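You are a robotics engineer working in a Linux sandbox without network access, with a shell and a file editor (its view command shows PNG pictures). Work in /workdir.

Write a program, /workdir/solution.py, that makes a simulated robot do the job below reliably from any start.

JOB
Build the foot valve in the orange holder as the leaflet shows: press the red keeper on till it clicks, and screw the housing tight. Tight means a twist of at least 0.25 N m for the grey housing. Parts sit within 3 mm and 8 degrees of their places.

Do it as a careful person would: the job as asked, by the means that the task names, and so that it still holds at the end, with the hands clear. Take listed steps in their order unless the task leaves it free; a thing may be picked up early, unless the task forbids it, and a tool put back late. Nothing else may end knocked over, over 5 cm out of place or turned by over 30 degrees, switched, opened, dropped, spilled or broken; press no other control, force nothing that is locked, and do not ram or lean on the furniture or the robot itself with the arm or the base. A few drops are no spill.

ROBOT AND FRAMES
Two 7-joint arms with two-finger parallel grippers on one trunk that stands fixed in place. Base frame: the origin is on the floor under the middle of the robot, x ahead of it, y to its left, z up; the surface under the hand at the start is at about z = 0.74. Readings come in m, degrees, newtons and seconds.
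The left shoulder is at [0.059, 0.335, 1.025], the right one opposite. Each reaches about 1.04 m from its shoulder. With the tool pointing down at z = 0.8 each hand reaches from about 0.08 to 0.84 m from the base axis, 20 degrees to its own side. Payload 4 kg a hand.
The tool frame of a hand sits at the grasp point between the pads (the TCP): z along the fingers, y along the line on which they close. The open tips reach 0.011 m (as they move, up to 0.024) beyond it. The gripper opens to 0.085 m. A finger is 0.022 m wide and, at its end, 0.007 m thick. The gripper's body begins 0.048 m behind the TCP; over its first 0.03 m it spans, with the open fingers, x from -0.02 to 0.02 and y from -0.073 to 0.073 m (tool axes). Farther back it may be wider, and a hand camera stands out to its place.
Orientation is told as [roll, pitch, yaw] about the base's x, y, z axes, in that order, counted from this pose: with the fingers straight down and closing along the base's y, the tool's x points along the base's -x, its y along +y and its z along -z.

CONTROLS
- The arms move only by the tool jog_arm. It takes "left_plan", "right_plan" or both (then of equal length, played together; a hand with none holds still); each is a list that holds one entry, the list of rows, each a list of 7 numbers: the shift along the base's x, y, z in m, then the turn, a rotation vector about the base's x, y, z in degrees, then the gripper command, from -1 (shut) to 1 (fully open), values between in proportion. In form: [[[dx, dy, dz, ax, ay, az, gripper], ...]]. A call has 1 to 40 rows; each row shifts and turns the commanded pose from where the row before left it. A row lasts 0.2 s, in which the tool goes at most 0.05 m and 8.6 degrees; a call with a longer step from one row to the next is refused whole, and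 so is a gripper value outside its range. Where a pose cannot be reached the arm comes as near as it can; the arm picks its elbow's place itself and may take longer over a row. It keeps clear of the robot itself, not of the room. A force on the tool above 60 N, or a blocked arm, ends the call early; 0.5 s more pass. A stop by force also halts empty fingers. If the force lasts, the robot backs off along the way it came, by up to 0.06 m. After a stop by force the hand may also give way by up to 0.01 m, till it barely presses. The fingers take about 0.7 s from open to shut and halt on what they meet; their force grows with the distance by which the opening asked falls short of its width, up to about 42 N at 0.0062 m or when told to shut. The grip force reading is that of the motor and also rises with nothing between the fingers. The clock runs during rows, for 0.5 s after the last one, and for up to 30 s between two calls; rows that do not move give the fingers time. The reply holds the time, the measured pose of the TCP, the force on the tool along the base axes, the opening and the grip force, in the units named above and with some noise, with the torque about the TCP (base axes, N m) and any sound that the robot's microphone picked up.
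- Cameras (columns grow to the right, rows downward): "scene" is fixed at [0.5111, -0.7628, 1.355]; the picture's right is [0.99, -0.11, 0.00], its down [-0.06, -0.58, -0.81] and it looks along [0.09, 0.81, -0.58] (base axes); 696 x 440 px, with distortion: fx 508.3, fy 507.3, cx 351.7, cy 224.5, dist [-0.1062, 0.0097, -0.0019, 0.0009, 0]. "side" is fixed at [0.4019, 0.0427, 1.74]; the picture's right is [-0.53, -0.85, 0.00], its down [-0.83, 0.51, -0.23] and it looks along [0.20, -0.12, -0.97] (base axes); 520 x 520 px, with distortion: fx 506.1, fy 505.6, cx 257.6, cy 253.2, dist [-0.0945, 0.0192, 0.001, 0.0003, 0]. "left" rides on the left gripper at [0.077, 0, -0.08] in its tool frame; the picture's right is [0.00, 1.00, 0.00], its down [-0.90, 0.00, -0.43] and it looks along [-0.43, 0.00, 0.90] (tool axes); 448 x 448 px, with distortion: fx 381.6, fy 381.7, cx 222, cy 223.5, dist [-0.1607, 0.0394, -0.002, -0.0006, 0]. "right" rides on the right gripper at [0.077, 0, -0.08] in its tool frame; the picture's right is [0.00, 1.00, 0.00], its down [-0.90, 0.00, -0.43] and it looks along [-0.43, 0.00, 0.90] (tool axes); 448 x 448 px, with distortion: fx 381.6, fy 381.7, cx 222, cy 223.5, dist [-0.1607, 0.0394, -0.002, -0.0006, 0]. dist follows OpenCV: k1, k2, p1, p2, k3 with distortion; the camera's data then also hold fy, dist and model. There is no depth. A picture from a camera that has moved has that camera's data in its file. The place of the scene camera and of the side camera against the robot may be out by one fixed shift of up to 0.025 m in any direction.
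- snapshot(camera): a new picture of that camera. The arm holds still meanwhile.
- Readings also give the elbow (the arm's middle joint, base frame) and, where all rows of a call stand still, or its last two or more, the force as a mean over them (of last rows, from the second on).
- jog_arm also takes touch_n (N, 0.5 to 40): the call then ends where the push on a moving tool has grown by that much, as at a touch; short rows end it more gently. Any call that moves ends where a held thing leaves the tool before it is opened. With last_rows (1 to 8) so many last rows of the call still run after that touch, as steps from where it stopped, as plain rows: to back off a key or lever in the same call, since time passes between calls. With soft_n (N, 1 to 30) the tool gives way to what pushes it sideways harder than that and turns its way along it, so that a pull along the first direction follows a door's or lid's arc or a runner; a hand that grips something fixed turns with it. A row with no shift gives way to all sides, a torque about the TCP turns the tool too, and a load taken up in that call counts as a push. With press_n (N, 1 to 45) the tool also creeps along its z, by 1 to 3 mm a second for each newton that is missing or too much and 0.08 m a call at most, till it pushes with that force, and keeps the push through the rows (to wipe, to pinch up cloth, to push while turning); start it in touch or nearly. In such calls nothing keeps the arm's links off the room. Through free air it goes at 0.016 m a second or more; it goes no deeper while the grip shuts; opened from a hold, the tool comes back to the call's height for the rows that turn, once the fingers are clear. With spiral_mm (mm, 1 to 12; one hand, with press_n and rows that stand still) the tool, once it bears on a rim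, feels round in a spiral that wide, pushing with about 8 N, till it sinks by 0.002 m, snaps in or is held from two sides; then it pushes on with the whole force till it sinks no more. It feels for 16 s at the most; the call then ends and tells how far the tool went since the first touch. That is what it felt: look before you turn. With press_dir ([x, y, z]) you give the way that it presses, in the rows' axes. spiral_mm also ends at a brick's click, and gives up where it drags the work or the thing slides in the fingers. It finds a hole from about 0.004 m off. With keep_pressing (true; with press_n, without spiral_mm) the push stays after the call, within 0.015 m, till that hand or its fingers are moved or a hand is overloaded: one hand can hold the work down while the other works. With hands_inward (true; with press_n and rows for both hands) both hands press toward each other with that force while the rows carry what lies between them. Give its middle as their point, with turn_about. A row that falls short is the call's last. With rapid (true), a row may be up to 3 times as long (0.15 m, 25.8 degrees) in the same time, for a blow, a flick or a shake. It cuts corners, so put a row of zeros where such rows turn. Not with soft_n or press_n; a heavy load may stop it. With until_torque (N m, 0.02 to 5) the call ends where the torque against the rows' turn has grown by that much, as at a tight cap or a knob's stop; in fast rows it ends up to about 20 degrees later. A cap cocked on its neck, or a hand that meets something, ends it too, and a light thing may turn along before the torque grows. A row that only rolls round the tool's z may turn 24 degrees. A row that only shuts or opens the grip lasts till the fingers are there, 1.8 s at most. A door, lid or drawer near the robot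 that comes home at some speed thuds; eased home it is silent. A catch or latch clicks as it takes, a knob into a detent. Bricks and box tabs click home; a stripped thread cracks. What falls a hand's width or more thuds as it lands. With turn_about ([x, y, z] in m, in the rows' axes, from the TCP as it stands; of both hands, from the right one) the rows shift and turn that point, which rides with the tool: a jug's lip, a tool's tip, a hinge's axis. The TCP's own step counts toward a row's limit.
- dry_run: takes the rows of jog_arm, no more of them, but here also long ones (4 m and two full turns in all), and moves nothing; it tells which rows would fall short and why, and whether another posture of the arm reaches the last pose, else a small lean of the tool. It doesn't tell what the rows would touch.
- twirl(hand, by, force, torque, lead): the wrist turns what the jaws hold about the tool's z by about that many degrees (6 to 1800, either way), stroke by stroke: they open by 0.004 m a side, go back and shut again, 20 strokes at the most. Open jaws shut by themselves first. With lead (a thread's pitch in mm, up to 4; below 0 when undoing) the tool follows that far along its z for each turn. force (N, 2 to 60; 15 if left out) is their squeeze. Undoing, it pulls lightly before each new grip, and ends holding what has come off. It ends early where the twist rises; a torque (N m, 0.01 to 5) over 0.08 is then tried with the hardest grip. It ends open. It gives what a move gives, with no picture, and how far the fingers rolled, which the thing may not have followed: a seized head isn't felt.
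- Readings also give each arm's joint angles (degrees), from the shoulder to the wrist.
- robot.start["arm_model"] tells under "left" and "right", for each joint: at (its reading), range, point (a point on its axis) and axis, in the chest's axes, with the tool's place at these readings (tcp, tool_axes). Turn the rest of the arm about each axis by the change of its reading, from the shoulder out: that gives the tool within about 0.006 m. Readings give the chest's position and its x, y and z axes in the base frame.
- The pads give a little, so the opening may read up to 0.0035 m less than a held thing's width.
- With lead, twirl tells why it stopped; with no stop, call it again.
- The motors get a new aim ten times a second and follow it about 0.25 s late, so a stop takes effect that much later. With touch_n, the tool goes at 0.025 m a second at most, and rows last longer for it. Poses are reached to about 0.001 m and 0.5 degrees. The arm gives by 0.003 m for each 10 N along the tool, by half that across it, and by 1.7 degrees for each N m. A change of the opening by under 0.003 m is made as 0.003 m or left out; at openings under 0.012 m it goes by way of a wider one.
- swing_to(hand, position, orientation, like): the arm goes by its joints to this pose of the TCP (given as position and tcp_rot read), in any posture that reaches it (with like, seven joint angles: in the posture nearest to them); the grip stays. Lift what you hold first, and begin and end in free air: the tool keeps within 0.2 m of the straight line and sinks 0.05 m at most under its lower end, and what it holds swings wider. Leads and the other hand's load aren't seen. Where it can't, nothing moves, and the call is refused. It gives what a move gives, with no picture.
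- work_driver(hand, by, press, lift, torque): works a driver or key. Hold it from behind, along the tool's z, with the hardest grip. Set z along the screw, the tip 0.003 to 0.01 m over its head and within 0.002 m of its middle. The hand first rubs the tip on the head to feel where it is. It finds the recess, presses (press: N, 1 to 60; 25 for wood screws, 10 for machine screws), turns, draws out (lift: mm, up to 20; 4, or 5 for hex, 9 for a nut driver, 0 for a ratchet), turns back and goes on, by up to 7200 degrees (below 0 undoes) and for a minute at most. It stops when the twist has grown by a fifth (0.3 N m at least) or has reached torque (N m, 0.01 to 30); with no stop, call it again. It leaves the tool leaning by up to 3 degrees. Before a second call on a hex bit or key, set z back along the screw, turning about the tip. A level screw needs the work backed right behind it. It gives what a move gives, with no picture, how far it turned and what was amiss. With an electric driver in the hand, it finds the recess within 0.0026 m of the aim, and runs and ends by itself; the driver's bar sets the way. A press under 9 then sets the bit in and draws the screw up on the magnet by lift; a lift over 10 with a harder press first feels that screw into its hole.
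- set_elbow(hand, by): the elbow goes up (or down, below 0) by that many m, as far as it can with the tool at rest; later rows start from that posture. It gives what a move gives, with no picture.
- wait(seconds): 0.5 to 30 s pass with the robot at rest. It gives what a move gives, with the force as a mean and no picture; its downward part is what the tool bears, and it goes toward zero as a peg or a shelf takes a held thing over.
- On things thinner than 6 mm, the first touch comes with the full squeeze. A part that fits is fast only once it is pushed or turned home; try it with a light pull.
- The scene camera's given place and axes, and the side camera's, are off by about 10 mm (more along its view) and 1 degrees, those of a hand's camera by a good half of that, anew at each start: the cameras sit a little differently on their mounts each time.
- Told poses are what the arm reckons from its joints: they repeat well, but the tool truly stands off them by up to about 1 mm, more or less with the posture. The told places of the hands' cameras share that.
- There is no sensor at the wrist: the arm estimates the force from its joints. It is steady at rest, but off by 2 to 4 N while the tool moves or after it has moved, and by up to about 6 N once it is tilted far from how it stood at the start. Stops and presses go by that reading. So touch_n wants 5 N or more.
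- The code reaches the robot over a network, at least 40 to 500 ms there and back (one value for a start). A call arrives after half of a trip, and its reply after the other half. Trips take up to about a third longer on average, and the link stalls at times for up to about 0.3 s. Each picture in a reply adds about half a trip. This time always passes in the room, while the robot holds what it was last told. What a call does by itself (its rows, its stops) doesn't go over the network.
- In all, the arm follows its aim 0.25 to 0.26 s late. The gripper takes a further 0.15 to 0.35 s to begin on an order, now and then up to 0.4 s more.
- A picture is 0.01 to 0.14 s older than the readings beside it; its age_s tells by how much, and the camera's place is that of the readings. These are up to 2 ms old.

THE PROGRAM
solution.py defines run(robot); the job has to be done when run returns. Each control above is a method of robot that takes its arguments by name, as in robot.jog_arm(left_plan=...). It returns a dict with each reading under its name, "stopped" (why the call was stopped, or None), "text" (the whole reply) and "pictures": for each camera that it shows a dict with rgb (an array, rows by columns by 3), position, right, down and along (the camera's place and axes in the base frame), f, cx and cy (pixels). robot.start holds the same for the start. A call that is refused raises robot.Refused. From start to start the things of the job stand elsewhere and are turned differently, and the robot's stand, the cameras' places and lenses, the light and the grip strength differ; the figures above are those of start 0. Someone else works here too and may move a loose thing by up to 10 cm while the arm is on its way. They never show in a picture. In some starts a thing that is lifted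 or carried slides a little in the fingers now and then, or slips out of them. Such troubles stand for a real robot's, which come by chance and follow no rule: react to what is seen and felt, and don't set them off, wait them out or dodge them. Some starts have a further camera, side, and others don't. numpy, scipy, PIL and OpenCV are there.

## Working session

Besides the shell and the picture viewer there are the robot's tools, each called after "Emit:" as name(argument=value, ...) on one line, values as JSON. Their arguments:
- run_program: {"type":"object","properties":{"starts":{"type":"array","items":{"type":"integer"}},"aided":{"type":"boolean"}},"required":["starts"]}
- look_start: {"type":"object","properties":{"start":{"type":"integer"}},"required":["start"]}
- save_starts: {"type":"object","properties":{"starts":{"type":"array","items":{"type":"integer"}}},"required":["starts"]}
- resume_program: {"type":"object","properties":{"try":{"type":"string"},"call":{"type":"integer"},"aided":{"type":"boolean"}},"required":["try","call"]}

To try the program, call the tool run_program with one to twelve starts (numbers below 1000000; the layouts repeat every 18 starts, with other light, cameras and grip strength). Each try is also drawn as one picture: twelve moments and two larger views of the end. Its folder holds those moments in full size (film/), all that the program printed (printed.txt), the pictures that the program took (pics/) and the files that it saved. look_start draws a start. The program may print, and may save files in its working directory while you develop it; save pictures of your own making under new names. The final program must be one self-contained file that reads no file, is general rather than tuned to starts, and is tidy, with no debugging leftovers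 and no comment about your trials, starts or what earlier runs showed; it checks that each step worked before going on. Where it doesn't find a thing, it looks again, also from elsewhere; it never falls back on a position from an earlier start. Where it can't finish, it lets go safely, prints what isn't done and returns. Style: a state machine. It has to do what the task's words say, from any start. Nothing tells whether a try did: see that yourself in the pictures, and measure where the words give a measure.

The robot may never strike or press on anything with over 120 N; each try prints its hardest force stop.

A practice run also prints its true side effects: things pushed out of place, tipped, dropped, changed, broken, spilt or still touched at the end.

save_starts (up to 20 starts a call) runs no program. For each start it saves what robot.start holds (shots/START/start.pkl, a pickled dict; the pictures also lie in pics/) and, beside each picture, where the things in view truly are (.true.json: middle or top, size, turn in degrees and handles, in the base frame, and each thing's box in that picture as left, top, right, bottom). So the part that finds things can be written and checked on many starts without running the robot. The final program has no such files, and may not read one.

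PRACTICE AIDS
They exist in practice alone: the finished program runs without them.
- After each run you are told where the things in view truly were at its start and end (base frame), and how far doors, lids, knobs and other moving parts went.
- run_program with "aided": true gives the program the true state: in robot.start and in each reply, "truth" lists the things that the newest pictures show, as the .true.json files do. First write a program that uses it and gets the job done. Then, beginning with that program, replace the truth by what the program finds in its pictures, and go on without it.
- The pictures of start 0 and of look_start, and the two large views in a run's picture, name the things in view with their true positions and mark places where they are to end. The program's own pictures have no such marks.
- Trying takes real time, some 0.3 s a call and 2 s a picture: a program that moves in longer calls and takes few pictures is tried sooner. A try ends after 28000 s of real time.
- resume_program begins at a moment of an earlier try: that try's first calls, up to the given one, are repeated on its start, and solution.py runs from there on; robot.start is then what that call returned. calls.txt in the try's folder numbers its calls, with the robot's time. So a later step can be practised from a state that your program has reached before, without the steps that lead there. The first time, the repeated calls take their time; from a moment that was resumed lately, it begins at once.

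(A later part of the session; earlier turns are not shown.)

```bash
cd /workdir; cut -c1-250 dev/e5.py; cut -c1-250 dev/e6.py | sed -n 7,30p; for r in 013_start0 014_start0 015_start0; do echo "## $r"; cut -c1-130 runs/$r/printed.txt | tail -22; done
```

```text
def show(L,robot,tag):
    r=robot.snapshot(camera='left'); p=r['pictures']['left']; s=L
    LOG.append((tag,s.name,p,s.tool.p,s.tool.R,s.opening,s.mount.p,s.mount.R)); pickle.dump(LOG,open('views.pkl','wb'))
    a=next((t for t in r['truth'] if 'o-ring' in t['name']),None)
    print(tag,'z',round(L.tool.p[2]*1e3,1),'w',L.opening,'f',L.r['left_finger_force'],a and (a['centre'],a['size'],a['foot_top_z'],a['yaw'],a['tilt'])); return a
def run(robot):
    L,R=hands(robot); park(R); L.asked=.056
    t=next(t for t in robot.start['truth'] if 'o-ring' in t['name']); P=np.array(t['centre'])
    L.move(tool_pose([*L.aim.p[:2],.9]),tool_pose([*P[:2],.9]),tool_pose([*P[:2],.80]))
    for ask in (.0478,.0477,.0476,.0475,.0474,.0476):
        yaw=wrap(t['yaw'],30)
        g=tool_pose([*P[:2],.761],yaw); g=g.moved(-g.axis*(.019-.008))
        L.move(g); L.asked=ask; L.jog([[0]*6]*4)
        L.move(L.aim.moved(UP*.012),step=.004); a=show(L,robot,'up')
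        if a['centre'][2]>.766: break
        L.asked=.056; L.jog([[0]*6]*3)
    L.move(L.aim.moved(-X*.08),step=.008); L.move(Pose([*L.aim.p[:2],.7625],L.aim.R),step=.004); show(L,robot,'down'); L.grip(.056); a=show(L,robot,'table')
    L.move(tool_pose([*a['centre'][:2],.7615],yaw))
    for w in (.045,.04):
        L.grip(w); show(L,robot,f'across {w}')
    L.move(L.aim.moved(UP*.01),step=.003); a=show(L,robot,'lift across')
    L.grip(.06); L.move(L.aim.moved(UP*.01)); a=show(L,robot,'open')
    g=tool_pose([*a['centre'][:2],.7405+.0243],yaw); g=g.moved(g.R[:,1]*.0225)
    L.asked=.014; L.move(g.moved(UP*.02)); L.move(g,step=.005); show(L,robot,'at wall'); L.grip(0); show(L,robot,'wall')
    for d in (.005,.05):
        L.move(L.aim.moved(UP*d)); show(L,robot,'lift wall')
    L.move(L.aim.moved(X*.05),L.aim); show(L,robot,'shaken')
def still(L,w): L.asked=w; L.jog([[0]*6]*4); return L.r['left_finger_force']
def run(robot):
    L,R=hands(robot); park(R); L.asked=.056
    t=next(t for t in robot.start['truth'] if 'o-ring' in t['name']); P=np.array(t['centre'])
    L.move(tool_pose([*L.aim.p[:2],.9]),tool_pose([*P[:2],.9]),tool_pose([*P[:2],.80]))
    for d in (0,15,4,8,12,2,15,6):
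        t=show(L,robot,'',True); P=np.array(t['centre'])
        if t['tilt']>3 or P[2]<.76: print('askew',t); break
        g=tool_pose([*P[:2],.761],wrap(t['yaw'],30)+d); g=g.moved(-g.axis*(.019-.009))
        L.move(g); still(L,.046); w0=L.opening; ask=w0-.0004; out=f'd {d} w0 {w0}'
        for k in range(12):
            still(L,w0+.004); f=still(L,ask); out+=f' {(ask-w0)*1e3:.2f}:{f}'
            if .25<=f<=1.0: break
            ask+=.0001 if f>1 else -.0001
        z=L.tool.p[2]
        def slid():
            a=show(L,robot,'',True)
            return (L.tool.p[2]-z-np.mean(a["foot_top_z"])+.7607,a['tilt']) if a else (1,0)
        L.move(L.aim.moved(UP*.012),step=.004); s,tl=slid(); out+=f' | w {L.opening} f {L.r["left_finger_force"]} slid {s*1e3:.1f} t{tl}'
        if s<.004:
            for v in (UP*.02,-X*.12,X*.12,-X*.12,X*.12):
                L.move(L.aim.moved(v),step=.012)
                if v[0]>0: s,tl=slid(); out+=f' | w {L.opening} f {L.r["left_finger_force"]} slid {s*1e3:.1f} t{tl}'
        print(out)
## 013_start0
ask 0.0494 z 773.0 w 0.05 f 1.0 ([0.59, 0.271, 0.761], [0.048, 0.048, 0.004], [0.759, 0.763], -88.0, 0)
up 4 z 777.0 w 0.0497 f 0.4 ([0.59, 0.271, 0.763], [0.048, 0.048, 0.004], [0.761, 0.765], -88.0, 0)
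up 0.004 z 780.3 w 0.0497 f 0.8 ([0.591, 0.271, 0.767], [0.048, 0.048, 0.004], [0.765, 0.768], -88.0, 0)
up 0.01 z 791.0 w 0.0497 f 0.3 ([0.591, 0.27, 0.777], [0.048, 0.048, 0.004], [0.775, 0.779], -88.0, 0)
up 0.03 z 821.1 w 0.0497 f 0.3 ([0.591, 0.271, 0.807], [0.048, 0.048, 0.004], [0.806, 0.809], -88.0, 0)
tighten 0.046 z 821.0 w 0.0443 f 0.2 ([0.59, 0.272, 0.761], [0.048, 0.048, 0.004], [0.759, 0.762], -88.0, 0)
tighten 0.042 z 821.0 w 0.0416 f 0.0 ([0.59, 0.272, 0.761], [0.048, 0.048, 0.004], [0.759, 0.762], -88.0, 0)
tighten 0.036 z 821.0 w 0.0365 f 0.1 ([0.59, 0.272, 0.761], [0.048, 0.048, 0.004], [0.759, 0.762], -88.0, 0)
waited z 821.0 w 0.0365 f 0.0 ([0.59, 0.272, 0.761], [0.048, 0.048, 0.004], [0.759, 0.762], -88.0, 0)
## 014_start0
dyaw 0 step 0.02 ask 0.0479: w 0.0483 f 0.1 | w 0.0483 f 0.0 slid 18.1 tilt 0 | w 0.0483 f 0.1 slid 36.1 tilt 0
dyaw 0 step 0.02 ask 0.0476: w 0.0481 f 2.9 | w 0.0475 f 1.0 slid 4.8 tilt 0 | w 0.0473 f 0.1 slid 36.3 tilt 0
dyaw 0 step 0.02 ask 0.0473: w 0.0481 f 2.4 | w 0.0475 f 0.5 slid 3.8 tilt 0 | w 0.0473 f 0.1 slid 36.1 tilt 0
dyaw 0 step 0.02 ask 0.0468: w 0.0481 f 2.7 | w 0.0475 f 0.6 slid 3.3 tilt 0 | w 0.0475 f 1.6 slid 3.1 tilt 0
dyaw 0 step 0.006 ask 0.0479: w 0.0481 f 0.6 | w 0.0481 f 0.1 slid -0.2 tilt 1 | w 0.0481 f 0.2 slid -0.3 tilt 1
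dyaw 0 step 0.006 ask 0.0476: w 0.0481 f 0.0 | w 0.0481 f 0.1 slid 1.0 tilt 0 | w 0.0481 f 0.9 slid 1.2 tilt 0
dyaw 0 step 0.006 ask 0.0473: w 0.0481 f 3.2 | w 0.0473 f 0.3 slid 2.6 tilt 0 | w 0.0473 f 0.3 slid 3.4 tilt 0
dyaw 0 step 0.006 ask 0.0468: w 0.0481 f 4.3 | w 0.0467 f 0.0 slid 18.2 tilt 0 | w 0.0467 f 0.0 slid 36.2 tilt 0
dyaw 15 step 0.02 ask 0.0494: w 0.0497 f 0.1 | w 0.05 f 0.4 slid 1.5 tilt 0 | w 0.05 f 0.2 slid 1.9 tilt 0
dyaw 15 step 0.02 ask 0.049: w 0.0497 f 2.8 | w 0.0489 f 1.1 slid 3.7 tilt 0 | w 0.0491 f 1.0 slid 3.9 tilt 0
dyaw 15 step 0.02 ask 0.0485: w 0.0497 f 4.0 | w 0.0489 f 1.2 slid 6.2 tilt 0 | w 0.0483 f 0.2 slid 35.9 tilt 0
dyaw 15 step 0.006 ask 0.0494: w 0.0497 f 1.7 | w 0.0497 f 0.6 slid 1.1 tilt 0 | w 0.0497 f 1.0 slid 0.6 tilt 0
dyaw 15 step 0.006 ask 0.049: w 0.0497 f 3.1 | w 0.0489 f 0.5 slid 3.2 tilt 1 | w 0.0489 f 0.5 slid 3.9 tilt 1
dyaw 15 step 0.006 ask 0.0485: w 0.0497 f 4.5 | w 0.0489 f 0.7 slid 3.6 tilt 0 | w 0.0489 f 0.1 slid 3.6 tilt 0
## 015_start0
up z 784.4 w 0.0483 f 0.0 ([0.59, 0.27, 0.761], [0.048, 0.048, 0.004], [0.759, 0.762], -88.0, 0)
up z 784.8 w 0.0483 f 0.0 ([0.59, 0.271, 0.761], [0.048, 0.048, 0.004], [0.759, 0.762], -88.0, 0)
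up z 783.6 w 0.0475 f 1.2 ([0.591, 0.271, 0.772], [0.048, 0.048, 0.004], [0.77, 0.774], -88.0, 1)
down z 762.3 w 0.0475 f 1.1 ([0.511, 0.271, 0.75], [0.048, 0.048, 0.004], [0.747, 0.752], -88.0, 1)
   grip 0.056 -> 0.0567 0.1 z 762.2 F [-1.2 -1.6  0.8]
table z 762.2 w 0.0567 f 0.1 ([0.511, 0.27, 0.742], [0.048, 0.048, 0.004], [0.74, 0.743], -88.0, 0)
   grip 0.045 -> 0.0459 1.3 z 761.6 F [-1.2 -0.9  2.8]
across 0.045 z 761.6 w 0.0459 f 1.3 ([0.511, 0.269, 0.742], [0.048, 0.048, 0.004], [0.74, 0.744], -88.0, 0)
   grip 0.04 -> 0.0413 1.6 z 762.5 F [-2.  -1.7  3.4]
across 0.04 z 762.5 w 0.0413 f 1.6 ([0.511, 0.269, 0.742], [0.048, 0.048, 0.004], [0.74, 0.744], -88.0, 0)
lift across z 770.8 w 0.0405 f 0.0 ([0.511, 0.27, 0.742], [0.048, 0.048, 0.004], [0.74, 0.744], -88.0, 0)
   grip 0.06 -> 0.0605 0.1 z 770.8000000000001 F [-1.  -0.7  0.1]
open z 781.2 w 0.0605 f 0.1 ([0.511, 0.27, 0.742], [0.048, 0.048, 0.004], [0.74, 0.743], -88.0, 0)
at wall z 764.5 w 0.014 f 0.0 ([0.511, 0.27, 0.742], [0.048, 0.048, 0.004], [0.74, 0.743], -88.0, 0)
   grip 0 -> 0.0057 39.8 z 764.5999999999999 F [ 0.3 -0.2  0.3]
wall z 764.6 w 0.0057 f 39.8 ([0.51, 0.271, 0.742], [0.048, 0.048, 0.004], [0.74, 0.744], -88.0, 0)
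lift wall z 770.1 w 0.0057 f 40.3 ([0.511, 0.27, 0.747], [0.048, 0.048, 0.004], [0.745, 0.749], -88.0, 0)
lift wall z 820.0 w 0.0057 f 40.1 ([0.51, 0.271, 0.797], [0.048, 0.048, 0.004], [0.795, 0.799], -88.0, 0)
shaken z 819.9 w 0.0057 f 39.6 ([0.51, 0.271, 0.797], [0.048, 0.048, 0.004], [0.795, 0.799], -88.0, 0)
```

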